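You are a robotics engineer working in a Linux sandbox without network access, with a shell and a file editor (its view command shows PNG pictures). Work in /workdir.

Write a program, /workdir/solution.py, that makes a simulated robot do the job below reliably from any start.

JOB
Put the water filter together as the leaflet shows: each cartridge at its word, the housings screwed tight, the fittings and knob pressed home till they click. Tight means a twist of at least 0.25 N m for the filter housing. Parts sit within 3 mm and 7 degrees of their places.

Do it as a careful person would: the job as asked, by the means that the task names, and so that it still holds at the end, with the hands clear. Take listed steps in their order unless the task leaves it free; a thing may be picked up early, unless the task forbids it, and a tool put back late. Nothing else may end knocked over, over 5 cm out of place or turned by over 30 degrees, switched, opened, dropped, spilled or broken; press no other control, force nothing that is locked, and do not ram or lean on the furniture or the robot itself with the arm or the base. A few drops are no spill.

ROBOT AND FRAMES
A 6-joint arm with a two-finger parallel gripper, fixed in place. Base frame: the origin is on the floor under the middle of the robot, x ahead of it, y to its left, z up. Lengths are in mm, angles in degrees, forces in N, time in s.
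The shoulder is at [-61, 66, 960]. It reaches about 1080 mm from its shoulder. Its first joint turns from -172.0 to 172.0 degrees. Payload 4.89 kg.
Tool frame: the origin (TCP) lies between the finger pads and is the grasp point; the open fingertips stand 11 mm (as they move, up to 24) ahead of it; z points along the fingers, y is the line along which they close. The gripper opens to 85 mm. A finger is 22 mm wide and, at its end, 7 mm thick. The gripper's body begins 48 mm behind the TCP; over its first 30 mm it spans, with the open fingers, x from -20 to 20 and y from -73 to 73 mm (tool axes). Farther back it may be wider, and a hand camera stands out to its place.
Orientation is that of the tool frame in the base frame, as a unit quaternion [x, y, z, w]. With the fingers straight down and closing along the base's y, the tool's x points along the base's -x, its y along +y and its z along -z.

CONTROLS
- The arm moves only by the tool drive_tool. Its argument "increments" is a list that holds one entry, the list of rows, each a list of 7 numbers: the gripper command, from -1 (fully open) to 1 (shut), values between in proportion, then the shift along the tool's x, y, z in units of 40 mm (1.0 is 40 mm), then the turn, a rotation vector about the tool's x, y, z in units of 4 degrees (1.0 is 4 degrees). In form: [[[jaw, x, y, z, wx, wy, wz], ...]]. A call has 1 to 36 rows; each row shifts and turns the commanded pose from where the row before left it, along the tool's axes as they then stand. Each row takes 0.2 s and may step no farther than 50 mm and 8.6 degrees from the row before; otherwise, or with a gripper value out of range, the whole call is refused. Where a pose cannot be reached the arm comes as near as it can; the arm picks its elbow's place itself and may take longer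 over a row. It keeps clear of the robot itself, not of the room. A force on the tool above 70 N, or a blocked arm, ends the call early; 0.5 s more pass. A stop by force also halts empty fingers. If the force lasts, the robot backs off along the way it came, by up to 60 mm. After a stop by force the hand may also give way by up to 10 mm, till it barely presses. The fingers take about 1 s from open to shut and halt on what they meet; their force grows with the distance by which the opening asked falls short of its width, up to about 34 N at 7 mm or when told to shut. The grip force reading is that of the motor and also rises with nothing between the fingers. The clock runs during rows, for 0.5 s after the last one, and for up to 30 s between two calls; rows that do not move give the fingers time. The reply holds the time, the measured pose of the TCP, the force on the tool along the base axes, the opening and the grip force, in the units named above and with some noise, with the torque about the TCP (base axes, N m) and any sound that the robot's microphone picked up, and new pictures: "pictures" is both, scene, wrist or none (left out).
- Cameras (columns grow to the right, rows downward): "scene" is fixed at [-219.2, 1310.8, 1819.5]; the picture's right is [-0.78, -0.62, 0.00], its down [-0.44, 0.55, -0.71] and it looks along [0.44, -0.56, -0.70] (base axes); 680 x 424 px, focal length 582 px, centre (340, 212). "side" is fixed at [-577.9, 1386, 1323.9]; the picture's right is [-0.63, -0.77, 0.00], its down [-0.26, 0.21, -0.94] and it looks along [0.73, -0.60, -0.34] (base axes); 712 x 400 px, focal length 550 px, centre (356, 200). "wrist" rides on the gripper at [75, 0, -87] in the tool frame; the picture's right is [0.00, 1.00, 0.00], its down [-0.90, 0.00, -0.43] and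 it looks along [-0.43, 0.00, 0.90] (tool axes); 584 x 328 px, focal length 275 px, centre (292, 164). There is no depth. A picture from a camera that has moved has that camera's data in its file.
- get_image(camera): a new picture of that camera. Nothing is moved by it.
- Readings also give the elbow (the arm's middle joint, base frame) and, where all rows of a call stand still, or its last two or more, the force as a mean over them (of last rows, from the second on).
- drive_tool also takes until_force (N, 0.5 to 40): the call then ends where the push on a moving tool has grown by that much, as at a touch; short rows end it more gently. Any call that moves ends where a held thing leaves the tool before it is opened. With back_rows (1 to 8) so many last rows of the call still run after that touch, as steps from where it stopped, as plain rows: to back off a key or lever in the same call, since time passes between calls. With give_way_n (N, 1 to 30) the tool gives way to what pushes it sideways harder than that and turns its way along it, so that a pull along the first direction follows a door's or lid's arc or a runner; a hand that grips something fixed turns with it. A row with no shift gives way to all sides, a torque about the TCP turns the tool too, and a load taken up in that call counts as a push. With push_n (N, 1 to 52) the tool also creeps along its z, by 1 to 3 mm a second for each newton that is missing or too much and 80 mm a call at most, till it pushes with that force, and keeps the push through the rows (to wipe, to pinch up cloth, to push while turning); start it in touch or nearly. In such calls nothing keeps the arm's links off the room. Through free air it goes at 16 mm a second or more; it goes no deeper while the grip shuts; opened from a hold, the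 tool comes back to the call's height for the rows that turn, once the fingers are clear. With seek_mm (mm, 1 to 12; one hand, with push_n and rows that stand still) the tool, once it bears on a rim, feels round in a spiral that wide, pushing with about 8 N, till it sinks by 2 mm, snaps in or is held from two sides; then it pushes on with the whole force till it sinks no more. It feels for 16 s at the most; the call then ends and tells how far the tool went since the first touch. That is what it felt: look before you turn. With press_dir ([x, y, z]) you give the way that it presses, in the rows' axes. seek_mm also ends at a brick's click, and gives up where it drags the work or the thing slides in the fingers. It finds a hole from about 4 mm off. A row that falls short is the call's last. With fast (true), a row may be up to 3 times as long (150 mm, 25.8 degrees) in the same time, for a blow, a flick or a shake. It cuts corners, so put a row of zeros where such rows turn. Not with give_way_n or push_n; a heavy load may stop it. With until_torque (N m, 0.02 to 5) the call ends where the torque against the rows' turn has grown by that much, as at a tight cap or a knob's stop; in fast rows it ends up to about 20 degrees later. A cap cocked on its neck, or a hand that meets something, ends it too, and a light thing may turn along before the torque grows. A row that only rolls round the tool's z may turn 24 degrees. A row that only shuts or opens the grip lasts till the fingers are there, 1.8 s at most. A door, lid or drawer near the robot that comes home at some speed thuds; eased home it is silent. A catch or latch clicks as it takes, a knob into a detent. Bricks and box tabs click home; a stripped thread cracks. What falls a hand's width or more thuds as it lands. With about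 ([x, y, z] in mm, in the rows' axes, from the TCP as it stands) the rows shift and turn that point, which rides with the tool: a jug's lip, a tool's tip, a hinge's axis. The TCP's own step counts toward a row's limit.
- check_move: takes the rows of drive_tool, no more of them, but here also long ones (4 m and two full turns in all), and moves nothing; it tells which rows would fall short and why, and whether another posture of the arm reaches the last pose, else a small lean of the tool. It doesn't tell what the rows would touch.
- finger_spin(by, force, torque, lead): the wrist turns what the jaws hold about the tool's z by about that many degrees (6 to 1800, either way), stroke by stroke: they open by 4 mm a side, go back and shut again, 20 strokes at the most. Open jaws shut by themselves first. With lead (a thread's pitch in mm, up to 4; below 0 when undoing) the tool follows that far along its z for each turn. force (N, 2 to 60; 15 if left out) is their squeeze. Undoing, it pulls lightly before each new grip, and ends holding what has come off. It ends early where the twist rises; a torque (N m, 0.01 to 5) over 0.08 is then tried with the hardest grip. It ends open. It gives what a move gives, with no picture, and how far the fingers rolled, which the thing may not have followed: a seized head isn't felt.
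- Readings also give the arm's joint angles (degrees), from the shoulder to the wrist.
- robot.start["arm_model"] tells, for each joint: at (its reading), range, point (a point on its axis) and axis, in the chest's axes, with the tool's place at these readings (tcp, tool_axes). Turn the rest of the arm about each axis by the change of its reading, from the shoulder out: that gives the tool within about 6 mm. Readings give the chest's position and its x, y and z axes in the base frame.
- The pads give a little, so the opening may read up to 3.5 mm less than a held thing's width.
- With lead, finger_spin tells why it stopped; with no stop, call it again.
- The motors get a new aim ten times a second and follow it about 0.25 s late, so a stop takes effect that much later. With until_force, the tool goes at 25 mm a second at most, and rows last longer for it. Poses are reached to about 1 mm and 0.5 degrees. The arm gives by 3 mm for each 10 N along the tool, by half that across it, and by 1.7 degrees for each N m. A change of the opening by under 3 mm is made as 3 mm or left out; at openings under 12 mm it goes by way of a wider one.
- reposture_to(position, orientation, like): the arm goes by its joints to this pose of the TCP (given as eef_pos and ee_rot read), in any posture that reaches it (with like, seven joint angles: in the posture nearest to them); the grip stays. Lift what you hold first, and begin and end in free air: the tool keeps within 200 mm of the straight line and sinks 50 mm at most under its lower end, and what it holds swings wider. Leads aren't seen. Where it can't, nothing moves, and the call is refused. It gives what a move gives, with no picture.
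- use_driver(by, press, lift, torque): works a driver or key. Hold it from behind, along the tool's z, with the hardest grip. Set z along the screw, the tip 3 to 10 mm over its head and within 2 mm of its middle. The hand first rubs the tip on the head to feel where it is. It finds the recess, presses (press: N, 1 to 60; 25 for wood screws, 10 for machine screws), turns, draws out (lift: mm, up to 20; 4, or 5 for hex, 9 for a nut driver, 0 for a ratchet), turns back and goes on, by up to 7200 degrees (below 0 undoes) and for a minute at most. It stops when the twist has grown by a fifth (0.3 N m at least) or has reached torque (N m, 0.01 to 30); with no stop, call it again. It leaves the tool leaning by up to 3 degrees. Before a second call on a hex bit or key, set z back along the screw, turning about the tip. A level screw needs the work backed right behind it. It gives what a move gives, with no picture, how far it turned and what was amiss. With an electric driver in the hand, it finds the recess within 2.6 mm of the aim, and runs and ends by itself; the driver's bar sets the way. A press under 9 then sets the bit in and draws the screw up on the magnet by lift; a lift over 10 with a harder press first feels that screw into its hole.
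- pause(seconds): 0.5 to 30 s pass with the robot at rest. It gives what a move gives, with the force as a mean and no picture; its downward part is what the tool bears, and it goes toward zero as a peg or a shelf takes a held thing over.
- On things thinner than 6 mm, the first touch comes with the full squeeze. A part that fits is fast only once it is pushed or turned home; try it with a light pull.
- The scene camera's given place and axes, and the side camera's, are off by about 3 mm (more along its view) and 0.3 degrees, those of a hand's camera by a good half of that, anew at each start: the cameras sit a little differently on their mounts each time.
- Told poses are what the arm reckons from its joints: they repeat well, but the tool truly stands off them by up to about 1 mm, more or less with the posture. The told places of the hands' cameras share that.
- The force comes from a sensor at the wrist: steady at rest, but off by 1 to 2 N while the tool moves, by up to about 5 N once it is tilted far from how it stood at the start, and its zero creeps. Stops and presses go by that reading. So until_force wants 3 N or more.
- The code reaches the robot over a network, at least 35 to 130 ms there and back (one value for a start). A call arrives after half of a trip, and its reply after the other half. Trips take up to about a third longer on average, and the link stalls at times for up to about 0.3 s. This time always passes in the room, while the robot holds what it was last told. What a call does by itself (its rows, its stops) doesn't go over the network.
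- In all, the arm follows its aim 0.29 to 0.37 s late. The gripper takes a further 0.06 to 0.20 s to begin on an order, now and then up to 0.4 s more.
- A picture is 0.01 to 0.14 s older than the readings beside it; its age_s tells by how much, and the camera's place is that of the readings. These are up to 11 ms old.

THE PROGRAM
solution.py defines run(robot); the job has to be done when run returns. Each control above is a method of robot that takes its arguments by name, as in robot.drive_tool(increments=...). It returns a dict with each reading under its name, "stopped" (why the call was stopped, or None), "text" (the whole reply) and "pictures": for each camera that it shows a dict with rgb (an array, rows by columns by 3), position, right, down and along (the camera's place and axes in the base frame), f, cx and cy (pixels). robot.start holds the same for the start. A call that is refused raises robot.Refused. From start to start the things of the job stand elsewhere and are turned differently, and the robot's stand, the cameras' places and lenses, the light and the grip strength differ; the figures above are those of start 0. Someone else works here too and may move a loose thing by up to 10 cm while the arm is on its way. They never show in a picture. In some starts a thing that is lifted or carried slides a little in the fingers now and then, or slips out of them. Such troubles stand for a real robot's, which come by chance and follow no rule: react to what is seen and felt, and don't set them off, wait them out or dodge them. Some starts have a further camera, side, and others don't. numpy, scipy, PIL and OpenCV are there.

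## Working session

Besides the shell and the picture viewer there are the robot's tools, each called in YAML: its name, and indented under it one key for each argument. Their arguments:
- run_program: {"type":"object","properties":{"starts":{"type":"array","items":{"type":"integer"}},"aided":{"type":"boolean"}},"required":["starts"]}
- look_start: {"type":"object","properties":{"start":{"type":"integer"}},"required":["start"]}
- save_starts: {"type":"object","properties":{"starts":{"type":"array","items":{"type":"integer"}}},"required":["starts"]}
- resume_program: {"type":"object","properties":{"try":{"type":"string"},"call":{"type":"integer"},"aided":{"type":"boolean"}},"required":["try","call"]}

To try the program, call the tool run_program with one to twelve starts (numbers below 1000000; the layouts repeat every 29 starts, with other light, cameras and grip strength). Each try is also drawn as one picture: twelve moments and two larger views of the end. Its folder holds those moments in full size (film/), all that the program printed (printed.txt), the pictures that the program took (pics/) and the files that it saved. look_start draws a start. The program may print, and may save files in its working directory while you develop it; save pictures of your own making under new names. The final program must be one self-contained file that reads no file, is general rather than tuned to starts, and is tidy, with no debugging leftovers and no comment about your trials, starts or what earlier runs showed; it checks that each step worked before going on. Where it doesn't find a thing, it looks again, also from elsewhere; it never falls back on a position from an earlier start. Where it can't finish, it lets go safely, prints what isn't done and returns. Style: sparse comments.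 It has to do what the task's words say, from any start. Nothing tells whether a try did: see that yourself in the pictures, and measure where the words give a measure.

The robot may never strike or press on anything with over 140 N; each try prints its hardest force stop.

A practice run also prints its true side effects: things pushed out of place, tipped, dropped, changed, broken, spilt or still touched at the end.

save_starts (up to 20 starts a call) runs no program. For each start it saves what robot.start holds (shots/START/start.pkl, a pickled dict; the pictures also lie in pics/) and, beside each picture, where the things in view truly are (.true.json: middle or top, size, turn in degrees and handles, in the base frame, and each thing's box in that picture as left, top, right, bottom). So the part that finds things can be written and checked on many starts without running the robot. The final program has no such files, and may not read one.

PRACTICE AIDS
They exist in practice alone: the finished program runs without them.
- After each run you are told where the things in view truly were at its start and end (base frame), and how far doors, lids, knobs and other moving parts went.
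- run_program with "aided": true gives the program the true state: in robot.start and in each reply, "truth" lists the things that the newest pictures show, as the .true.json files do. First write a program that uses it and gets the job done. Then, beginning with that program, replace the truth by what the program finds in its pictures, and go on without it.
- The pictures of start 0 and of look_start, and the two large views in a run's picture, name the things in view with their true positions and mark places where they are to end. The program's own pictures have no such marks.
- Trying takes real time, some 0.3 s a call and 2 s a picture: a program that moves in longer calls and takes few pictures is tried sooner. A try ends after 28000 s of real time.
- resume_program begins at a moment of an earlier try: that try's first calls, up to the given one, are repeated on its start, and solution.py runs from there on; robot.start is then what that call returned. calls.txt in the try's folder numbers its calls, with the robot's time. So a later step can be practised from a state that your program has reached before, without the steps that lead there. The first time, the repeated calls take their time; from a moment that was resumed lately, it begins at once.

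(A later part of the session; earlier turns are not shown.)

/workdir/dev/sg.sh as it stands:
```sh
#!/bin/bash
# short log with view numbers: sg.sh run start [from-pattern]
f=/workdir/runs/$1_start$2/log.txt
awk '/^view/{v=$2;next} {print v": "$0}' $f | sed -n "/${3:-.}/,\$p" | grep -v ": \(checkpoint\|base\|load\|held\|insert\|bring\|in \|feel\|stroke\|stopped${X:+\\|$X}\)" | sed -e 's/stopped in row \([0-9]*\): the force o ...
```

run_program:
  starts: [311,290,291,295,296,297,298,299]

```text
start 311: the program ran to its end; ended at 1077 s after 407 calls; force stops 0; side effects: none; picture: runs/032_start311/film.png
truly, at the start (base frame, mm): filter base middle [560.0, -527.0, 767.0], turned -180.0 degrees; housing seal middle [648.0, -383.0, 755.0], turned -180.0 degrees; silt cartridge middle [766.0, -656.0, 783.0], turned -87.0 degrees; housing seal middle [560.0, -383.0, 755.0], turned -180.0 degrees; carbon cartridge middle [749.0, -475.0, 783.0], turned 15.0 degrees; housing seal middle [472.0, -383.0, 755.0], turned -180.0 degrees; mineral cartridge middle [757.0, -555.0, 783.0], turned 166.0 degrees; link tube middle [337.0, -651.0, 763.0], turned 32.0 degrees; link tube middle [226.0, -508.0, 763.0], turned 80.0 degrees; filter housing middle [844.0, -409.0, 768.0], turned -165.0 degrees; filter housing middle [840.0, -563.0, 768.0], turned -172.0 degrees; filter housing middle [870.0, -688.0, 768.0], turned 73.0 degrees; inlet elbow middle [302.0, -338.0, 748.0], turned -10.0 degrees; drain stopper middle [233.0, -553.0, 748.0], turned -91.0 degrees; pressure gauge middle [452.0, -651.0, 758.0], turned 137.0 degrees; filter spout middle [383.0, -324.0, 744.0], turned 86.0 degrees
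truly, at the end (base frame, mm): filter base middle [559.0, -528.0, 767.0], turned 180.0 degrees; housing seal middle [645.0, -561.0, 771.0], turned 120.0 degrees; silt cartridge middle [645.0, -561.0, 811.0], turned -103.0 degrees; housing seal middle [559.0, -560.0, 771.0], turned -164.0 degrees; carbon cartridge middle [559.0, -560.0, 811.0], turned -30.0 degrees; housing seal middle [473.0, -560.0, 771.0], turned -151.0 degrees; mineral cartridge middle [474.0, -559.0, 811.0], turned 135.0 degrees; link tube middle [613.0, -486.0, 791.0], turned 179.0 degrees; link tube middle [506.0, -486.0, 791.0], turned 0.0 degrees; filter housing middle [473.0, -559.0, 823.0], turned 129.0 degrees; filter housing middle [645.0, -561.0, 823.0], turned 76.0 degrees; filter housing middle [559.0, -560.0, 823.0], turned 48.0 degrees; inlet elbow middle [698.0, -487.0, 787.0], turned 179.0 degrees; drain stopper middle [660.0, -487.0, 782.0], turned 67.0 degrees; pressure gauge middle [560.0, -486.0, 786.0], turned -180.0 degrees; filter spout middle [429.0, -466.0, 832.0], turned 179.0 degrees
The water filter is assembled.

start 290: the program ran to its end; ended at 953 s after 343 calls; force stops 0; side effects: none; picture: runs/032_start290/film.png
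truly, at the start (base frame, mm): filter base middle [416.0, 556.0, 767.0], turned -91.0 degrees; housing seal middle [283.0, 648.0, 755.0], turned -90.0 degrees; silt cartridge middle [501.0, 748.0, 783.0], turned -12.0 degrees; housing seal middle [283.0, 560.0, 755.0], turned -90.0 degrees; carbon cartridge middle [259.0, 729.0, 783.0], turned 12.0 degrees; housing seal middle [283.0, 472.0, 755.0], turned -90.0 degrees; mineral cartridge middle [425.0, 746.0, 783.0], turned -101.0 degrees; link tube middle [550.0, 570.0, 763.0], turned 7.0 degrees; link tube middle [546.0, 442.0, 763.0], turned -20.0 degrees; filter housing middle [280.0, 848.0, 768.0], turned 126.0 degrees; filter housing middle [406.0, 868.0, 768.0], turned -74.0 degrees; filter housing middle [537.0, 866.0, 768.0], turned 50.0 degrees; inlet elbow middle [560.0, 162.0, 748.0], turned 125.0 degrees; drain stopper middle [555.0, 509.0, 748.0], turned 143.0 degrees; pressure gauge middle [545.0, 645.0, 758.0], turned 11.0 degrees; filter spout middle [331.0, 311.0, 749.0], turned -128.0 degrees
truly, at the end (base frame, mm): filter base middle [416.0, 556.0, 767.0], turned -91.0 degrees; housing seal middle [450.0, 642.0, 771.0], turned -108.0 degrees; silt cartridge middle [450.0, 642.0, 811.0], turned 9.0 degrees; housing seal middle [448.0, 556.0, 771.0], turned -77.0 degrees; carbon cartridge middle [448.0, 555.0, 811.0], turned 12.0 degrees; housing seal middle [447.0, 469.0, 771.0], turned -75.0 degrees; mineral cartridge middle [447.0, 470.0, 811.0], turned -83.0 degrees; link tube middle [375.0, 610.0, 791.0], turned -91.0 degrees; link tube middle [373.0, 503.0, 791.0], turned 89.0 degrees; filter housing middle [449.0, 642.0, 823.0], turned 171.0 degrees; filter housing middle [447.0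, 470.0, 823.0], turned -153.0 degrees; filter housing middle [448.0, 556.0, 823.0], turned -57.0 degrees; inlet elbow middle [376.0, 695.0, 787.0], turned -92.0 degrees; drain stopper middle [376.0, 657.0, 782.0], turned -146.0 degrees; pressure gauge middle [374.0, 557.0, 786.0], turned -95.0 degrees; filter spout middle [353.0, 427.0, 832.0], turned -92.0 degrees
The water filter is assembled.

start 291: the program ran to its end; ended at 884 s after 328 calls; force stops 0; side effects: none; picture: runs/032_start291/film.png
truly, at the start (base frame, mm): filter base middle [478.0, -464.0, 767.0], turned -178.0 degrees; housing seal middle [507.0, -328.0, 755.0], turned 177.0 degrees; silt cartridge middle [555.0, -626.0, 783.0], turned -133.0 degrees; housing seal middle [419.0, -324.0, 755.0], turned 177.0 degrees; carbon cartridge middle [663.0, -307.0, 783.0], turned 41.0 degrees; housing seal middle [332.0, -319.0, 755.0], turned 177.0 degrees; mineral cartridge middle [665.0, -480.0, 783.0], turned -180.0 degrees; link tube middle [76.0, -426.0, 763.0], turned 72.0 degrees; link tube middle [169.0, -293.0, 763.0], turned -159.0 degrees; filter housing middle [774.0, -331.0, 789.0], turned 175.0 degrees; filter housing middle [751.0, -436.0, 768.0], turned 177.0 degrees; filter housing middle [702.0, -604.0, 768.0], turned 0.0 degrees; inlet elbow middle [142.0, -359.0, 748.0], turned 82.0 degrees; drain stopper middle [360.0, -586.0, 748.0], turned 60.0 degrees; pressure gauge middle [131.0, -678.0, 758.0], turned -116.0 degrees; filter spout middle [59.0, -621.0, 749.0], turned 56.0 degrees
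truly, at the end (base frame, mm): filter base middle [477.0, -464.0, 767.0], turned -178.0 degrees; housing seal middle [564.0, -491.0, 771.0], turned 160.0 degrees; silt cartridge middle [565.0, -493.0, 811.0], turned -89.0 degrees; housing seal middle [478.0, -496.0, 771.0], turned -139.0 degrees; carbon cartridge middle [478.0, -496.0, 811.0], turned 56.0 degrees; housing seal middle [392.0, -500.0, 771.0], turned -153.0 degrees; mineral cartridge middle [392.0, -500.0, 811.0], turned -165.0 degrees; link tube middle [421.0, -425.0, 791.0], turned -177.0 degrees; link tube middle [530.0, -420.0, 791.0], turned 2.0 degrees; filter housing middle [392.0, -500.0, 823.0], turned 46.0 degrees; filter housing middle [564.0, -492.0, 823.0], turned 98.0 degrees; filter housing middle [478.0, -496.0, 823.0], turned -94.0 degrees; inlet elbow middle [614.0, -416.0, 787.0], turned -178.0 degrees; drain stopper middle [575.0, -418.0, 782.0], turned 92.0 degrees; pressure gauge middle [475.0, -422.0, 786.0], turned -177.0 degrees; filter spout middle [343.0, -409.0, 832.0], turned -177.0 degrees
The water filter is assembled.

start 295: the program ran to its end; ended at 991 s after 369 calls; force stops 0; side effects: none; picture: runs/032_start295/film.png
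truly, at the start (base frame, mm): filter base middle [442.0, -525.0, 767.0], turned 179.0 degrees; housing seal middle [491.0, -374.0, 755.0], turned 176.0 degrees; silt cartridge middle [649.0, -652.0, 783.0], turned 141.0 degrees; housing seal middle [403.0, -368.0, 755.0], turned 176.0 degrees; carbon cartridge middle [626.0, -362.0, 783.0], turned 174.0 degrees; housing seal middle [315.0, -362.0, 755.0], turned 176.0 degrees; mineral cartridge middle [668.0, -544.0, 783.0], turned 29.0 degrees; link tube middle [76.0, -579.0, 763.0], turned 167.0 degrees; link tube middle [169.0, -704.0, 763.0], turned 110.0 degrees; filter housing middle [731.0, -385.0, 768.0], turned 137.0 degrees; filter housing middle [768.0, -548.0, 768.0], turned 123.0 degrees; filter housing middle [755.0, -695.0, 768.0], turned -120.0 degrees; inlet elbow middle [123.0, -548.0, 748.0], turned 5.0 degrees; drain stopper middle [236.0, -694.0, 748.0], turned -166.0 degrees; pressure gauge middle [360.0, -680.0, 758.0], turned -143.0 degrees; filter spout middle [91.0, -473.0, 755.0], turned 10.0 degrees
truly, at the end (base frame, mm): filter base middle [441.0, -524.0, 767.0], turned 179.0 degrees; housing seal middle [527.0, -557.0, 771.0], turned 177.0 degrees; silt cartridge middle [526.0, -558.0, 811.0], turned 127.0 degrees; housing seal middle [441.0, -556.0, 771.0], turned 160.0 degrees; carbon cartridge middle [440.0, -556.0, 811.0], turned 155.0 degrees; housing seal middle [354.0, -554.0, 771.0], turned -148.0 degrees; mineral cartridge middle [354.0, -554.0, 811.0], turned 0.0 degrees; link tube middle [388.0, -481.0, 791.0], turned -1.0 degrees; link tube middle [495.0, -483.0, 791.0], turned 179.0 degrees; filter housing middle [355.0, -554.0, 823.0], turned 98.0 degrees;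 filter housing middle [440.0, -556.0, 823.0], turned 69.0 degrees; filter housing middle [526.0, -558.0, 823.0], turned 98.0 degrees; inlet elbow middle [580.0, -485.0, 787.0], turned 179.0 degrees; drain stopper middle [542.0, -484.0, 782.0], turned 57.0 degrees; pressure gauge middle [442.0, -482.0, 786.0], turned 179.0 degrees; filter spout middle [312.0, -460.0, 832.0], turned 178.0 degrees
The water filter is assembled.

start 296: the program ran to its end; ended at 835 s after 301 calls; force stops 0; side effects: none; picture: runs/032_start296/film.png
truly, at the start (base frame, mm): filter base middle [484.0, -525.0, 767.0], turned 180.0 degrees; housing seal middle [652.0, -394.0, 755.0], turned -178.0 degrees; silt cartridge middle [678.0, -639.0, 783.0], turned 117.0 degrees; housing seal middle [564.0, -397.0, 755.0], turned -178.0 degrees; carbon cartridge middle [680.0, -486.0, 783.0], turned -103.0 degrees; housing seal middle [476.0, -400.0, 755.0], turned -178.0 degrees; mineral cartridge middle [688.0, -565.0, 783.0], turned -2.0 degrees; link tube middle [69.0, -636.0, 763.0], turned 121.0 degrees; link tube middle [107.0, -400.0, 763.0], turned -53.0 degrees; filter housing middle [767.0, -387.0, 768.0], turned 86.0 degrees; filter housing middle [781.0, -516.0, 768.0], turned 40.0 degrees; filter housing middle [781.0, -632.0, 768.0], turned -25.0 degrees; inlet elbow middle [197.0, -385.0, 748.0], turned -55.0 degrees; drain stopper middle [92.0, -528.0, 748.0], turned -128.0 degrees; pressure gauge middle [298.0, -551.0, 758.0], turned -136.0 degrees; filter spout middle [181.0, -660.0, 749.0], turned -36.0 degrees
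truly, at the end (base frame, mm): filter base middle [483.0, -526.0, 767.0], turned -180.0 degrees; housing seal middle [398.0, -558.0, 771.0], turned 167.0 degrees; silt cartridge middle [569.0, -558.0, 811.0], turned 148.0 degrees; housing seal middle [569.0, -558.0, 771.0], turned -177.0 degrees; carbon cartridge middle [483.0, -558.0, 811.0], turned -88.0 degrees; housing seal middle [483.0, -558.0, 771.0], turned -147.0 degrees; mineral cartridge middle [397.0, -558.0, 811.0], turned 13.0 degrees; link tube middle [428.0, -484.0, 791.0], turned -180.0 degrees; link tube middle [538.0, -484.0, 791.0], turned 0.0 degrees; filter housing middle [397.0, -558.0, 823.0], turned 99.0 degrees; filter housing middle [483.0, -558.0, 823.0], turned 85.0 degrees; filter housing middle [569.0, -558.0, 823.0], turned 84.0 degrees; inlet elbow middle [622.0, -484.0, 787.0], turned 179.0 degrees; drain stopper middle [583.0, -484.0, 782.0], turned 46.0 degrees; pressure gauge middle [483.0, -484.0, 786.0], turned 180.0 degrees; filter spout middle [352.0, -465.0, 832.0], turned -180.0 degrees
The water filter is assembled.

start 297: the program ran to its end; ended at 614 s after 198 calls; force stops 0; side effects: purifier housing0 on the floor; picture: runs/032_start297/film.png
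truly, at the start (base frame, mm): filter base middle [413.0, 492.0, 767.0], turned -88.0 degrees; housing seal middle [265.0, 524.0, 755.0], turned -85.0 degrees; silt cartridge middle [558.0, 609.0, 783.0], turned -2.0 degrees; housing seal middle [272.0, 436.0, 755.0], turned -85.0 degrees; carbon cartridge middle [303.0, 685.0, 783.0], turned -105.0 degrees; housing seal middle [279.0, 349.0, 755.0], turned -85.0 degrees; mineral cartridge middle [432.0, 715.0, 783.0], turned -57.0 degrees; link tube middle [578.0, 290.0, 763.0], turned -147.0 degrees; link tube middle [473.0, 105.0, 763.0], turned 17.0 degrees; filter housing middle [319.0, 799.0, 768.0], turned -20.0 degrees; filter housing middle [432.0, 794.0, 789.0], turned -70.0 degrees; filter housing middle [549.0, 802.0, 789.0], turned -118.0 degrees; inlet elbow middle [279.0, 249.0, 748.0], turned 79.0 degrees; drain stopper middle [565.0, 534.0, 748.0], turned 58.0 degrees; pressure gauge middle [479.0, 298.0, 766.0], turned -90.0 degrees; filter spout middle [540.0, 428.0, 749.0], turned 37.0 degrees
truly, at the end (base frame, mm): filter base middle [414.0, 493.0, 767.0], turned -88.0 degrees; housing seal middle [442.0, 580.0, 771.0], turned -86.0 degrees; silt cartridge middle [442.0, 580.0, 811.0], turned 43.0 degrees; housing seal middle [446.0, 494.0, 771.0], turned -66.0 degrees; carbon cartridge middle [446.0, 495.0, 811.0], turned -105.0 degrees; housing seal middle [450.0, 408.0, 771.0], turned -54.0 degrees; mineral cartridge middle [449.0, 409.0, 811.0], turned -72.0 degrees; link tube middle [578.0, 290.0, 763.0], turned -147.0 degrees; link tube middle [473.0, 105.0, 763.0], turned 17.0 degrees; filter housing middle [234.0, 800.0, 29.0], turned -175.0 degrees; filter housing middle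 [446.0, 494.0, 823.0], turned -64.0 degrees; filter housing middle [442.0, 580.0, 823.0], turned -140.0 degrees; inlet elbow middle [279.0, 249.0, 748.0], turned 79.0 degrees; drain stopper middle [565.0, 534.0, 748.0], turned 58.0 degrees; pressure gauge middle [479.0, 298.0, 766.0], turned -90.0 degrees; filter spout middle [540.0, 428.0, 749.0], turned 37.0 degrees
Stopped: no housing was found
Not done: housing, link, link, stopper, elbow, gauge, knob, spout

start 298: the program ran to its end; ended at 849 s after 298 calls; force stops 0; side effects: none; picture: runs/032_start298/film.png
truly, at the start (base frame, mm): filter base middle [509.0, -579.0, 767.0], turned 180.0 degrees; housing seal middle [607.0, -431.0, 755.0], turned 174.0 degrees; silt cartridge middle [587.0, -725.0, 783.0], turned 23.0 degrees; housing seal middle [520.0, -422.0, 755.0], turned 174.0 degrees; carbon cartridge middle [732.0, -484.0, 783.0], turned 63.0 degrees; housing seal middle [432.0, -413.0, 755.0], turned 174.0 degrees; mineral cartridge middle [702.0, -596.0, 783.0], turned -162.0 degrees; link tube middle [114.0, -544.0, 763.0], turned 117.0 degrees; link tube middle [306.0, -721.0, 763.0], turned -127.0 degrees; filter housing middle [820.0, -436.0, 768.0], turned -111.0 degrees; filter housing middle [811.0, -563.0, 768.0], turned -87.0 degrees; filter housing middle [733.0, -703.0, 768.0], turned 53.0 degrees; inlet elbow middle [412.0, -700.0, 748.0], turned 41.0 degrees; drain stopper middle [136.0, -490.0, 748.0], turned -29.0 degrees; pressure gauge middle [127.0, -704.0, 758.0], turned 58.0 degrees; filter spout middle [329.0, -455.0, 749.0], turned -69.0 degrees
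truly, at the end (base frame, mm): filter base middle [508.0, -579.0, 767.0], turned 180.0 degrees; housing seal middle [594.0, -612.0, 771.0], turned 174.0 degrees; silt cartridge middle [594.0, -611.0, 811.0], turned 53.0 degrees; housing seal middle [507.0, -611.0, 771.0], turned -158.0 degrees; carbon cartridge middle [508.0, -611.0, 811.0], turned 78.0 degrees; housing seal middle [421.0, -611.0, 771.0], turned -156.0 degrees; mineral cartridge middle [422.0, -610.0, 811.0], turned -160.0 degrees; link tube middle [453.0, -536.0, 791.0], turned 180.0 degrees; link tube middle [561.0, -537.0, 791.0], turned 180.0 degrees; filter housing middle [422.0, -610.0, 823.0], turned 99.0 degrees; filter housing middle [594.0, -611.0, 823.0], turned 83.0 degrees; filter housing middle [508.0, -611.0, 823.0], turned 51.0 degrees; inlet elbow middle [647.0, -537.0, 787.0], turned -179.0 degrees; drain stopper middle [608.0, -537.0, 782.0], turned 88.0 degrees; pressure gauge middle [508.0, -537.0, 786.0], turned -180.0 degrees; filter spout middle [378.0, -517.0, 832.0], turned 179.0 degrees
The water filter is assembled.

start 299: the program ran to its end; ended at 1224 s after 452 calls; force stops 0; side effects: none; picture: runs/032_start299/film.png
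truly, at the start (base frame, mm): filter base middle [462.0, -497.0, 767.0], turned 179.0 degrees; housing seal middle [553.0, -365.0, 755.0], turned 167.0 degrees; silt cartridge middle [629.0, -616.0, 783.0], turned -118.0 degrees; housing seal middle [468.0, -344.0, 755.0], turned 167.0 degrees; carbon cartridge middle [653.0, -339.0, 783.0], turned -3.0 degrees; housing seal middle [382.0, -324.0, 755.0], turned 167.0 degrees; mineral cartridge middle [671.0, -483.0, 783.0], turned 175.0 degrees; link tube middle [91.0, -419.0, 763.0], turned 112.0 degrees; link tube middle [359.0, -638.0, 763.0], turned -6.0 degrees; filter housing middle [746.0, -360.0, 768.0], turned -46.0 degrees; filter housing middle [766.0, -484.0, 768.0], turned 23.0 degrees; filter housing middle [751.0, -614.0, 768.0], turned 125.0 degrees; inlet elbow middle [74.0, -487.0, 748.0], turned -5.0 degrees; drain stopper middle [178.0, -331.0, 748.0], turned -141.0 degrees; pressure gauge middle [147.0, -635.0, 758.0], turned -47.0 degrees; filter spout middle [142.0, -744.0, 749.0], turned 162.0 degrees
truly, at the end (base frame, mm): filter base middle [462.0, -497.0, 767.0], turned 179.0 degrees; housing seal middle [547.0, -531.0, 771.0], turned 171.0 degrees; silt cartridge middle [547.0, -531.0, 811.0], turned -88.0 degrees; housing seal middle [461.0, -530.0, 771.0], turned -173.0 degrees; carbon cartridge middle [461.0, -530.0, 811.0], turned 12.0 degrees; housing seal middle [376.0, -527.0, 771.0], turned 174.0 degrees; mineral cartridge middle [376.0, -527.0, 811.0], turned -170.0 degrees; link tube middle [408.0, -454.0, 791.0], turned 179.0 degrees; link tube middle [516.0, -456.0, 791.0], turned 179.0 degrees; filter housing middle [375.0, -528.0, 823.0], turned -97.0 degrees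; filter housing middle [547.0, -531.0, 823.0], turned 81.0 degrees; filter housing middle [461.0, -529.0, 823.0], turned -131.0 degrees; inlet elbow middle [601.0, -458.0, 787.0], turned -177.0 degrees; drain stopper middle [563.0, -458.0, 782.0], turned -2.0 degrees; pressure gauge middle [463.0, -455.0, 786.0], turned 180.0 degrees; filter spout middle [332.0, -434.0, 832.0], turned 179.0 degrees
The water filter is assembled.
```

```bash
cd /workdir/dev; X=confirm W=170 ./sg.sh 032 297 "." | grep -v "seated\|: pick\|DONE\|press" | head -30;  X=nothing W=170 ./sg.sh 032 297 "CARRY housing" | tail -32; for s in 311 290 291 295 296 298 299; do echo "== $s"; grep -c "^CARRY" ../runs/032_start$s/log.txt; grep "dropped\|HITCH\|^seek\|neighbour\|SHORT\|travel cut\|SLID\|END FOR" ../runs/032_start$s/log.txt | cut -c1-110; done; grep "gauge" ../runs/032_start290/log.txt | cut -c1-140
```

```text
12: survey [(leaf, 1.0), (bloc, 0.68), (rack, 0.58), (hous, 0.76), (hous, 0.7), (hous, 0.67), (mine, 0.54), (carb, 0.66), (silt, 0.8), (seal, 0.85), (seal, 0.86), (seal, 
44: seek housing [431.08 793.8 789]
48: admit housing 0.71 True ([-260, 61, 0. ]) t 0 y 0.0)
65: dropped stopped in row 9: the held thing left the tool; the commanded pose is now the measured one 5.1 [heard: thud]
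65: seek housing [281.6 813.2 1026]
87: REVIEW
97: shares []
97: seek housing None
42: CARRY housing ([-300, 31, -0]) t 0 y 0.0) to ([-0, 32, 40]) t 0 y -0.0) seated cost 1.7 gape 74.3 tilts [15. 15]
43: confirm housing 0.65 [-0.9 0.3 0. ] 0.0
44: confirm housing 0.04 [-10.9 -3.7 -0. ] 0.0
44: seek housing [431.08 793.8 789]
48: admit housing 0.71 True ([-260, 61, 0. ]) t 0 y 0.0)
48: CARRY housing ([-260, 61, 0. ]) t 0 y 0.0) to ([-0, 32, 40]) t 0 y 15.0) seated cost 1.5 gape 74.3 tilts [0. 0]
49: confirm housing 0.57 [-0.8 -0.2 0. ] 0.0
50: confirm housing 0.71 [0.3 0.1 0. ] 0.0
50: pick housing short 0.8 None opening 56.4 56.3 F [0.34 -0.63 1]
53: seated housing 0.59 1 [0. 1. 0.4 0. ]
54: seated housing 0.68 1 [0. 1. 0.4 0. ]
55: seated housing 0.64 1 [0. 1.2 0.4 0. ]
55: DONE housing 285.0
55: CARRY housing ([-302, 148, 0]) t 0 y -0.0) to ([-86, 32, 40]) t 0 y -15.0) seated cost 2.2 gape 74.3 tilts [15. 15]
56: confirm housing 0.7 [0.1 -0.2 0. ] 0.0
57: confirm housing 0.67 [0. 0.1 0. ] 0.0
57: pick housing short 2.1 None opening 56.4 56.3 F [-0.64 -1.6 -0]
60: seated housing 0.62 1 [0.1 -0.3 0. 0. ]
61: seated housing 0.69 1 [0. 1. 0.3 0. ]
62: seated housing 0.62 1 [0. 0.8 0.6 0. ]
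62: DONE housing 370.8
62: CARRY housing ([-290, -35, 27]) t 90 y -112.5) to ([86, 32, 40]) t 0 y 120.0) seated cost 3.9 gape 74.3 tilts [30. 60]
63: confirm housing 0.67 [0. 0.1 0. ] 0.2
64: confirm housing 0.73 [-0.1 0.4 0. ] 0.2
64: pick housing short 0.8 None opening 56.7 56.3 F [-0.42 -2.31 -0]
65: dropped stopped in row 9: the held thing left the tool; the commanded pose is now the measured one 5.1 [heard: thud]
65: seek housing [281.6 813.2 1026]
87: REVIEW
97: shares []
97: seek housing None
== 311
25
load knob 0.55 [-0.   0.1  0. ][-0.2  0.1  0. ] slid 0.77 [0.  0.2 0.4][-0.5  0.3  0.1] SLID
seek spout [ 382.02 -322.67  746.16]
== 290
22
load housing 0.27 [-1.2 -0.  -0.9][0.3 0.1 0.5] slid 0.71 [-1.   0.2 -4.8][0.2 2.3 0.3] SLID
dropped stopped in row 6: the held thing left the tool; the commanded pose is now the measured one 0.0 ['heard
seek spout [267.2 783.7 847.2]
== 291
23
== 295
23
dropped stopped in row 5: the held thing left the tool; the commanded pose is now the measured one 0.0 []
seek seal [ 334.7 -341.7  858.1]
SHORT [-0.3 -0.9 37. ] t: 515.1 | eef_pos: [334.3, -478.6, 863.3] | ee_rot: [0.5, 0.642, -0.357, 0.459] | ft_f
SHORT [-73.1  25.3  53.3] t: 517.0 | eef_pos: [334.3, -478.5, 863.1] | ee_rot: [0.5, 0.642, -0.356, 0.459] | f
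travel cut t: 517.0
== 296
18
load knob 0.47 [0.1 0.  0.1][-0.1  0.1  0. ] slid 0.82 [0.3 0.2 1.2][-0.5  0.2  0.1] SLID
== 298
20
== 299
25
dropped stopped in row 8: the held thing left the tool; the commanded pose is now the measured one 0.0 []
seek seal [ 441.6 -419.8  857.9]
dropped stopped in row 9: the held thing left the tool; the commanded pose is now the measured one 0.0 []
seek seal [ 352.6 -467.2  859.3]
load knob 0.44 [-0.1  0.2 -0.1][-0.4  0.1  0.1] slid 0.84 [0.  0.4 0.4][-0.9  0.2  0.2] SLID
SHORT [-20.   -0.3  -8.1] t: 978.1 | eef_pos: [333.0, -433.5, 871.8] | ee_rot: [0.583, 0.574, -0.415, 0.397] |
SHORT [-16.9  -1.1  -6.5] t: 986.2 | eef_pos: [332.2, -428.1, 868.6] | ee_rot: [0.586, 0.576, -0.411, 0.394] |
SHORT [-17.2   0.1  -5.7] t: 994.2 | eef_pos: [336.4, -431.9, 868.5] | ee_rot: [0.586, 0.579, -0.41, 0.391] | 
SHORT [-19.8  -0.6  -7.7] t: 1008.6 | eef_pos: [332.7, -431.1, 871.8] | ee_rot: [0.587, 0.577, -0.411, 0.392] 
SHORT [-15.3  -0.6  -6.4] t: 1016.8 | eef_pos: [334.3, -431.6, 867.0] | ee_rot: [0.589, 0.577, -0.407, 0.393] 
SHORT [-17.4  -0.4  -7.4] t: 1031.1 | eef_pos: [332.9, -432.1, 869.7] | ee_rot: [0.589, 0.578, -0.407, 0.391] 
SHORT [-14.5  -0.2  -5. ] t: 1039.2 | eef_pos: [333.3, -430.1, 866.2] | ee_rot: [0.587, 0.579, -0.41, 0.39] | 
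SHORT [-14.8  -0.1  -6.4] t: 1047.5 | eef_pos: [334.7, -429.9, 867.0] | ee_rot: [0.589, 0.578, -0.406, 0.391] 
SHORT [-14.6   0.2  -6.3] t: 1062.7 | eef_pos: [333.2, -436.7, 866.5] | ee_rot: [0.589, 0.577, -0.408, 0.392] 
SHORT [-16.6  -1.   -6.6] t: 1077.8 | eef_pos: [332.2, -440.2, 868.7] | ee_rot: [0.589, 0.578, -0.407, 0.392] 
HITCH blocked
SHORT [  5.8  -0.2 -14.8] t: 1097.2 | eef_pos: [138.7, -724.6, 798.1] | ee_rot: [0.975, 0.039, 0.217, -0.002] 
CARRY gauge (array([-90.6, 127.5,   0.2]), 'tilt', 0.1, 'yaw', -0.1) to (array([  0., -42.,  28.]), 'tilt', 0.0, 'yaw', -0.0) seated cost 5.
confirm gauge 0.71 [-0.4 -0.6  0. ] 0.0
CARRY gauge (array([-90. , 127.1,   0.2]), 'tilt', 0.1, 'yaw', 100.6) to (array([  0., -42.,  28.]), 'tilt', 0.0, 'yaw', -0.0) seated cost 2
confirm gauge 0.75 [-0.1  0.3  0. ] 0.0
confirm gauge 0.72 [-0.5 -0.7 -0. ] 0.0
pick gauge short 0.7 None opening 33.5 33.3 F [-0.96 -0.18  0.69]
load gauge 0.76 [ 1.7 -0.2  1.4][-0.2  0.5  0. ] slid 0.75 [ 0.2 -0.2  3.6][-0.  -0.1 -0. ] 
insert gauge 0 0
seated gauge 0.72 1 [ 0.   3.   0.1 -4.4]
seated gauge 0.73 1 [ 0.   3.5  0.3 -4.2]
seated gauge 0.72 1 [ 0.1  2.   0.4 -4.2]
DONE gauge 769.5
```

```bash
cd /workdir; wc -l src/*.py; ls runs | tail -12; cat dev/final.sh; cat dev/sg.sh
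```

```text
   216 src/a_geom.py
   103 src/b_hand.py
   257 src/c_view.py
   142 src/d_arm.py
   145 src/e_parts.py
   338 src/f_find.py
   215 src/g_space.py
   214 src/h_plan.py
   270 src/i_bench.py
   596 src/j_job.py
  2496 total
031_start304
031_start306
031_start307
031_start311
032_start290
032_start291
032_start295
032_start296
032_start297
032_start298
032_start299
032_start311
#!/bin/bash
cd /workdir; cat src/*.py | grep -v '#dbg$' > solution.py; python - <<'P'
import ast,re,collections
s=open('solution.py').read();t=ast.parse(s)
names=collections.Counter(re.findall(r'[A-Za-z_]\w*',s))
for n in ast.walk(t):
    if isinstance(n,(ast.FunctionDef,ast.ClassDef)) and names[n.name]<2: print('unused def',n.name)
    if isinstance(n,ast.Name) and isinstance(n.ctx,ast.Store) and names[n.id]<2: print('unused name',n.id,n.lineno)
    if isinstance(n,ast.Attribute) and isinstance(n.ctx,ast.Store) and len(re.findall(r'\.'+n.attr+r'\b',s))<2: print('unused attr',n.attr,n.lineno)
    if isinstance(n,ast.FunctionDef):
        loads={m.id for m in ast.walk(n) if isinstance(m,ast.Name) and isinstance(m.ctx,ast.Load)}
        for m in ast.walk(n):
            if isinstance(m,ast.Name) and isinstance(m.ctx,ast.Store) and m.id not in loads and m.id!='_': print('unused local',m.id,m.lineno)
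        for a in n.args.args:
            if a.arg not in loads and a.arg!='self': print('unused arg',n.name,a.arg)
for i,l in enumerate(s.split('\n')):
    if len(l)>120 or l!=l.rstrip(): print('long',i+1,l)
import builtins
g={};exec(compile(s,'s','exec'),g)
bound={m.id for m in ast.walk(t) if isinstance(m,ast.Name) and isinstance(m.ctx,ast.Store)}|{a.arg for a in ast.walk(t) if isinstance(a,ast.arg)}|{n.name for n in ast.walk(t) if isinstance(n,(ast.FunctionDef,ast.ExceptHandler))}
print('undefined',{m.id for m in ast.walk(t) if isinstance(m,ast.Name)}-set(g)-set(dir(builtins))-bound)
P
wc -l solution.py; rm -rf __pycache__
#!/bin/bash
# short log with view numbers: sg.sh run start [from-pattern]
f=/workdir/runs/$1_start$2/log.txt
awk '/^view/{v=$2;next} {print v": "$0}' $f | sed -n "/${3:-.}/,\$p" | grep -v ": \(checkpoint\|base\|load\|held\|insert\|bring\|in \|feel\|stroke\|stopped${X:+\\|$X}\)" | sed -e 's/stopped in row \([0-9]*\): the force on the tool changed by as much as was asked; the commanded pose now lies on the row.s line, as far along as the tool got/F@\1/' -e "s/array(//g; s/'//g; s/  */ /g; s/\[ /[/g; s/\.[0-9]*\([],]\)/\1/g; s/, tilt,/ t/g; s/, yaw,/ y/g; s/ cartridge//" | cut -c1-${W:-130}
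```

```bash
cd /workdir; cat src/d_arm.py
```

```text
# ---------------------------------------------------------------- the arm

HUB, MAST, MAST_HEAD = np.array([60., 0, 960]), np.array([-90., -177]), 1425
UPPER_ARM, FOREARM, SIDESTEP, WRIST, HAND = 425, 392, 134, 100, 242
LINK_GIRTH = 62
DOWN = np.diag([-1., 1, -1])
ROW_SHIFT, ROW_TURN = 47, 8.2


class Posture:
    """The elbow-up posture for tool poses T."""

    def __init__(self, T):
        self.T = T
        self.centre = T[..., :3, 3] - HAND * T[..., :3, 2]
        w = self.centre - HUB
        rho = np.maximum(np.hypot(w[..., 0], w[..., 1]), SIDESTEP + 1)
        slew = heading(w) - np.degrees(np.arcsin(SIDESTEP / rho))
        R = turn(Z, slew)
        M = np.swapaxes(R, -1, -2) @ T[..., :3, :3] @ DOWN
        pitch = np.arctan2(M[..., 0, 2], M[..., 2, 2])
        self.angles = np.stack([slew, np.degrees(pitch), -np.degrees(np.arcsin(np.clip(M[..., 1, 2], -1, 1))),
                                np.degrees(np.arctan2(M[..., 1, 0], M[..., 1, 1]))], -1)
        self.out, self.side = R[..., 0], R[..., 1]
        self.run = np.sqrt(rho ** 2 - SIDESTEP ** 2) - WRIST * np.cos(pitch)
        self.rise = w[..., 2] + WRIST * np.sin(pitch)
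        self.span = np.hypot(self.run, self.rise)

    def links(self):
        """Points along the forearm, then along the wrist."""
        span = np.clip(self.span, 60, UPPER_ARM + FOREARM)
        lift = np.arctan2(self.rise, self.run) + np.arccos(
            np.clip((UPPER_ARM ** 2 + span ** 2 - FOREARM ** 2) / (2 * UPPER_ARM * span), -1, 1))
        elbow = HUB + UPPER_ARM * (np.cos(lift)[..., None] * self.out + np.sin(lift)[..., None] * Z)
        end = HUB + self.run[..., None] * self.out + self.rise[..., None] * Z
        knee = end + SIDESTEP * self.side
        points = [elbow + t * (end - elbow) for t in np.linspace(0, 1, 9)]
        points += [end + t * (knee - end) for t in (.33, .66, 1)]
        points += [knee + t * (self.centre - knee) for t in (-.2, .5, 1)]
        return np.stack(points + [self.centre - 20 * self.T[..., :3, 2]], -2)

    def possible(self):
        slew, pitch, yaw, roll = np.moveaxis(self.angles, -1, 0)
        parts = apply(self.T, [(0, 0, 0), (0, 0, -80), (70, 0, -100), (0, 0, -150)])
        links = self.links
        gap = np.linalg.norm(parts[..., None, :] - links[..., None, :9, :], axis=-1).min((-1, -2))
        points = np.concatenate([links, parts], -2)
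        girth = np.where(np.isin(np.arange(points.shape[-2]), range(2, 6)), 72, 92) + 150 * (points[..., 2] > MAST_HEAD)
        from_mast = (np.linalg.norm(points[..., :2] - MAST, axis=-1) - girth).min(-1)
        return ((self.span < 812) & (self.span > 190) & (self.run > 140) & (np.abs(slew) < 125) & (gap > 118)
                & (from_mast > 0) & (pitch > -100) & (pitch < 85) & (np.abs(yaw) < 68) & (np.abs(roll) < 170))


def orientation(angles):
    slew, pitch, yaw, roll = np.moveaxis(angles, -1, 0)
    return turn(Z, slew) @ turn(Y, pitch) @ turn(X, yaw) @ turn(Z, roll) @ DOWN


def between(A, B, step=ROW_SHIFT, twist=ROW_TURN, back=0):
    """Poses from after A to B. The point that lies back mm up the tool goes straight, and the
    wrist keeps within its joints' ranges."""
    a, b = Posture(A).angles, Posture(B).angles
    start, end = apply(A, -back * Z), apply(B, -back * Z)
    slight = Rotation.from_matrix(A[:3, :3].T @ B[:3, :3])
    n = 1
    while True:
        t = (np.arange(n + 1) / n)[:, None]
        if slight.magnitude() < .2 and abs(a[3] - b[3]) < 180:
            R = A[:3, :3] @ Rotation.from_rotvec(t * slight.as_rotvec()).as_matrix()
        else:
            R = orientation(a + t * (b - a))
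        poses = frame(R, start + t * (end - start) + back * R[..., 2])
        worst = max(apart(poses[:-1], poses[1:]).max() / twist,
                    np.linalg.norm(np.diff(poses[:, :3, 3], axis=0), axis=1).max() / step)
        if worst <= 1:
            return poses[1:]
        n = max(n + 1, int(n * worst))


def backed(T, distance):
    return T @ shift(0, 0, -distance)


class Arm:
    """Drives the tool through poses and keeps track of where it has been told to be."""

    def __init__(self, robot):
        self.robot, self.heard = robot, []
        self.read(robot.start)
        self.aim, self.jaws = self.pose.copy(), min(self.opening, 85)
        self.mount = inv(self.pose) @ camera_pose(robot.start['pictures']['wrist'])

    def read(self, reply):
        self.reply = reply
        self.pose = frame(Rotation.from_quat(reply['ee_rot']).as_matrix(), reply['eef_pos'])
        self.opening, self.stopped = reply['opening'], reply.get('stopped')
        self.force = np.array(reply.get('mean force', reply['ft_force']), float)
        self.moment = np.array(reply['moment'], float)
        self.heard += [line for line in reply.get('text', '').split('\n') if line.startswith('heard')]

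    def follow(self, steps, look=False, loaded=False, **options):
        """Run through steps, each a pose or an opening of the jaws. False if that was cut short."""
        rows, aims, aim = [], [], self.aim
        for step in steps:
            if np.ndim(step):
                delta, aim = inv(aim) @ step, step
            else:
                delta, self.jaws = np.eye(4), float(np.clip(step, 0, 85))
            rows.append([1 - 2 * self.jaws / 85, *(delta[:3, 3] / 40).tolist(),
                         *(Rotation.from_matrix(delta[:3, :3]).as_rotvec(degrees=True) / 4).tolist()])
            aims.append(aim)
        for first in range(0, len(rows), 36):
            last = min(first + 36, len(rows))
            shown = {'pictures': 'wrist'} if look and last == len(rows) else {}
            self.read(self.robot.drive_tool(increments=[rows[first:last]], **shown, **options))
            self.aim = aims[last - 1]
            off = inv(self.aim) @ self.pose
            lag, twist = off[:3, 3], Rotation.from_matrix(off[:3, :3]).as_rotvec()
            if self.stopped:
                self.aim = self.pose.copy()
                return False
            if loaded:
                continue
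            if np.linalg.norm(lag) > 4 or np.linalg.norm(twist) > .05:
                note('SHORT', np.round(lag, 1), self.reply['text'][:600].replace('\n', ' | '))  #dbg
                self.aim = self.pose.copy()
                return False
            self.aim = self.aim @ frame(Rotation.from_rotvec(.25 * twist).as_matrix(), .25 * lag)
        return True

    def line(self, T, step=ROW_SHIFT, **options):
        return self.follow(list(between(self.aim, T, step)), **options)

    def grip(self, width, **options):
        return self.follow([width], **options)

    def view(self):
        picture = (self.reply.get('pictures') or {}).get('wrist')
        return View(picture or self.robot.get_image(camera='wrist')['pictures']['wrist'], self.mount, self.opening)
```

```bash
cd /workdir; grep -n "SHORT\|HITCH\|cut" runs/032_start299/log.txt | cut -c1-420 | head -30; echo; grep -n "SHORT\|HITCH\|cut" runs/032_start295/log.txt | cut -c1-420 | head
```

```text
518:SHORT [-20.   -0.3  -8.1] t: 978.1 | eef_pos: [333.0, -433.5, 871.8] | ee_rot: [0.583, 0.574, -0.415, 0.397] | ft_force: [1.9, 0.0, -1.9] | moment: [-0.21, 0.11, -0.28] | opening: 8.8 | grasp_force: 42.7 | joint angles: [-59.1, 46.4, 0.0, 137.5, 250.7, 120.5, 11.4] | elbow: [223.9, -260.0, 1252.7] | joints allow a turn about the tool's z of: [160.0, -180.0] | chest position: [-0.2, 0.2, 960.0] | chest axes: [[1.0
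524:SHORT [-16.9  -1.1  -6.5] t: 986.2 | eef_pos: [332.2, -428.1, 868.6] | ee_rot: [0.586, 0.576, -0.411, 0.394] | ft_force: [1.4, 0.0, -1.6] | moment: [-0.16, 0.08, -0.21] | opening: 8.8 | grasp_force: 42.6 | joint angles: [-58.8, 46.4, 0.0, 138.3, 250.6, 120.5, 12.1] | elbow: [225.0, -259.7, 1252.8] | joints allow a turn about the tool's z of: [160.0, -180.0] | chest position: [-0.2, 0.2, 960.0] | chest axes: [[1.0
530:SHORT [-17.2   0.1  -5.7] t: 994.2 | eef_pos: [336.4, -431.9, 868.5] | ee_rot: [0.586, 0.579, -0.41, 0.391] | ft_force: [1.5, 0.0, -1.4] | moment: [-0.12, 0.1, -0.24] | opening: 8.8 | grasp_force: 43.2 | joint angles: [-58.5, 45.9, 0.0, 137.5, 248.7, 120.8, 12.3] | elbow: [225.0, -257.0, 1256.0] | joints allow a turn about the tool's z of: [160.0, -180.0] | chest position: [-0.2, 0.2, 960.0] | chest axes: [[1.0, 
541:SHORT [-19.8  -0.6  -7.7] t: 1008.6 | eef_pos: [332.7, -431.1, 871.8] | ee_rot: [0.587, 0.577, -0.411, 0.392] | ft_force: [1.4, 0.3, -1.5] | moment: [-0.16, 0.08, -0.23] | opening: 8.8 | grasp_force: 42.9 | joint angles: [-59.0, 45.4, 0.0, 138.1, 249.2, 120.4, 12.0] | elbow: [222.0, -255.9, 1258.0] | joints allow a turn about the tool's z of: [160.0, -180.0] | chest position: [-0.2, 0.2, 960.0] | chest axes: [[1.
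547:SHORT [-15.3  -0.6  -6.4] t: 1016.8 | eef_pos: [334.3, -431.6, 867.0] | ee_rot: [0.589, 0.577, -0.407, 0.393] | ft_force: [1.5, 0.2, -1.6] | moment: [-0.18, 0.08, -0.23] | opening: 8.8 | grasp_force: 42.9 | joint angles: [-58.9, 46.2, 0.0, 137.8, 249.3, 120.2, 12.6] | elbow: [224.1, -258.8, 1254.1] | joints allow a turn about the tool's z of: [160.0, -180.0] | chest position: [-0.2, 0.2, 960.0] | chest axes: [[1.
558:SHORT [-17.4  -0.4  -7.4] t: 1031.1 | eef_pos: [332.9, -432.1, 869.7] | ee_rot: [0.589, 0.578, -0.407, 0.391] | ft_force: [1.4, 0.1, -1.8] | moment: [-0.18, 0.1, -0.21] | opening: 8.8 | grasp_force: 43.2 | joint angles: [-59.2, 45.5, 0.0, 138.1, 248.8, 120.0, 12.4] | elbow: [220.9, -256.9, 1258.0] | joints allow a turn about the tool's z of: [160.0, -180.0] | chest position: [-0.2, 0.2, 960.0] | chest axes: [[1.0
564:SHORT [-14.5  -0.2  -5. ] t: 1039.2 | eef_pos: [333.3, -430.1, 866.2] | ee_rot: [0.587, 0.579, -0.41, 0.39] | ft_force: [1.6, -0.1, -1.7] | moment: [-0.17, 0.09, -0.24] | opening: 8.8 | grasp_force: 42.9 | joint angles: [-58.8, 46.4, 0.0, 137.9, 249.7, 120.6, 12.1] | elbow: [225.8, -260.0, 1253.1] | joints allow a turn about the tool's z of: [160.0, -180.0] | chest position: [-0.2, 0.2, 960.0] | chest axes: [[1.0
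570:SHORT [-14.8  -0.1  -6.4] t: 1047.5 | eef_pos: [334.7, -429.9, 867.0] | ee_rot: [0.589, 0.578, -0.406, 0.391] | ft_force: [1.5, 0.1, -1.6] | moment: [-0.16, 0.08, -0.23] | opening: 8.8 | grasp_force: 43.2 | joint angles: [-58.7, 46.0, 0.0, 138.0, 249.1, 120.4, 12.7] | elbow: [224.9, -258.0, 1255.2] | joints allow a turn about the tool's z of: [160.0, -180.0] | chest position: [-0.2, 0.2, 960.0] | chest axes: [[1.
581:SHORT [-14.6   0.2  -6.3] t: 1062.7 | eef_pos: [333.2, -436.7, 866.5] | ee_rot: [0.589, 0.577, -0.408, 0.392] | ft_force: [1.6, 0.3, -1.4] | moment: [-0.14, 0.1, -0.25] | opening: 8.8 | grasp_force: 42.9 | joint angles: [-59.6, 46.3, 0.0, 137.4, 249.2, 119.7, 12.2] | elbow: [221.9, -261.1, 1254.1] | joints allow a turn about the tool's z of: [160.0, -180.0] | chest position: [-0.2, 0.2, 960.0] | chest axes: [[1.0
592:SHORT [-16.6  -1.   -6.6] t: 1077.8 | eef_pos: [332.2, -440.2, 868.7] | ee_rot: [0.589, 0.578, -0.407, 0.392] | ft_force: [1.3, 0.2, -1.2] | moment: [-0.11, 0.08, -0.2] | opening: 8.8 | grasp_force: 42.8 | joint angles: [-60.0, 45.7, 0.0, 137.3, 248.5, 119.3, 12.1] | elbow: [218.2, -260.0, 1256.9] | joints allow a turn about the tool's z of: [160.0, -180.0] | chest position: [-0.2, 0.2, 960.0] | chest axes: [[1.0
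600:HITCH blocked
601:SHORT [  5.8  -0.2 -14.8] t: 1097.2 | eef_pos: [138.7, -724.6, 798.1] | ee_rot: [0.975, 0.039, 0.217, -0.002] | ft_force: [0.9, 1.5, -0.6] | moment: [-0.22, 0.12, -0.08] | opening: 8.8 | grasp_force: 43.2 | joint angles: [-102.5, 45.1, 0.0, 80.9, 119.0, 65.8, 71.5] | elbow: [2.0, -296.0, 1259.9] | joints allow a turn about the tool's z of: [100.0, -240.0] | chest position: [-0.2, 0.2, 960.0] | chest axes: [[1.0, 

272:SHORT [-0.3 -0.9 37. ] t: 515.1 | eef_pos: [334.3, -478.6, 863.3] | ee_rot: [0.5, 0.642, -0.357, 0.459] | ft_force: [0.4, -0.5, 1.7] | moment: [0.32, 0.05, -0.03] | opening: 61.3 | grasp_force: 0.0 | joint angles: [-73.1, 49.4, 0.0, 137.4, 257.8, 92.6, 1.0] | elbow: [160.8, -306.2, 1237.1] | out of reach, approached as far as the arm can: row 10 (row 10: the arm would meet the robot's body; short by 4.0 mm and 0.
276:SHORT [-73.1  25.3  53.3] t: 517.0 | eef_pos: [334.3, -478.5, 863.1] | ee_rot: [0.5, 0.642, -0.356, 0.459] | ft_force: [0.4, -0.7, 1.7] | moment: [0.34, 0.05, -0.01] | opening: 61.3 | grasp_force: 0.1 | joint angles: [-73.1, 49.4, 0.0, 137.4, 257.8, 92.6, 1.0] | elbow: [161.0, -306.9, 1237.2] | out of reach, approached as far as the arm can: row 1 (row 1: the arm would meet the robot's body; short by 25.0 mm and 
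277:travel cut t: 517.0
```

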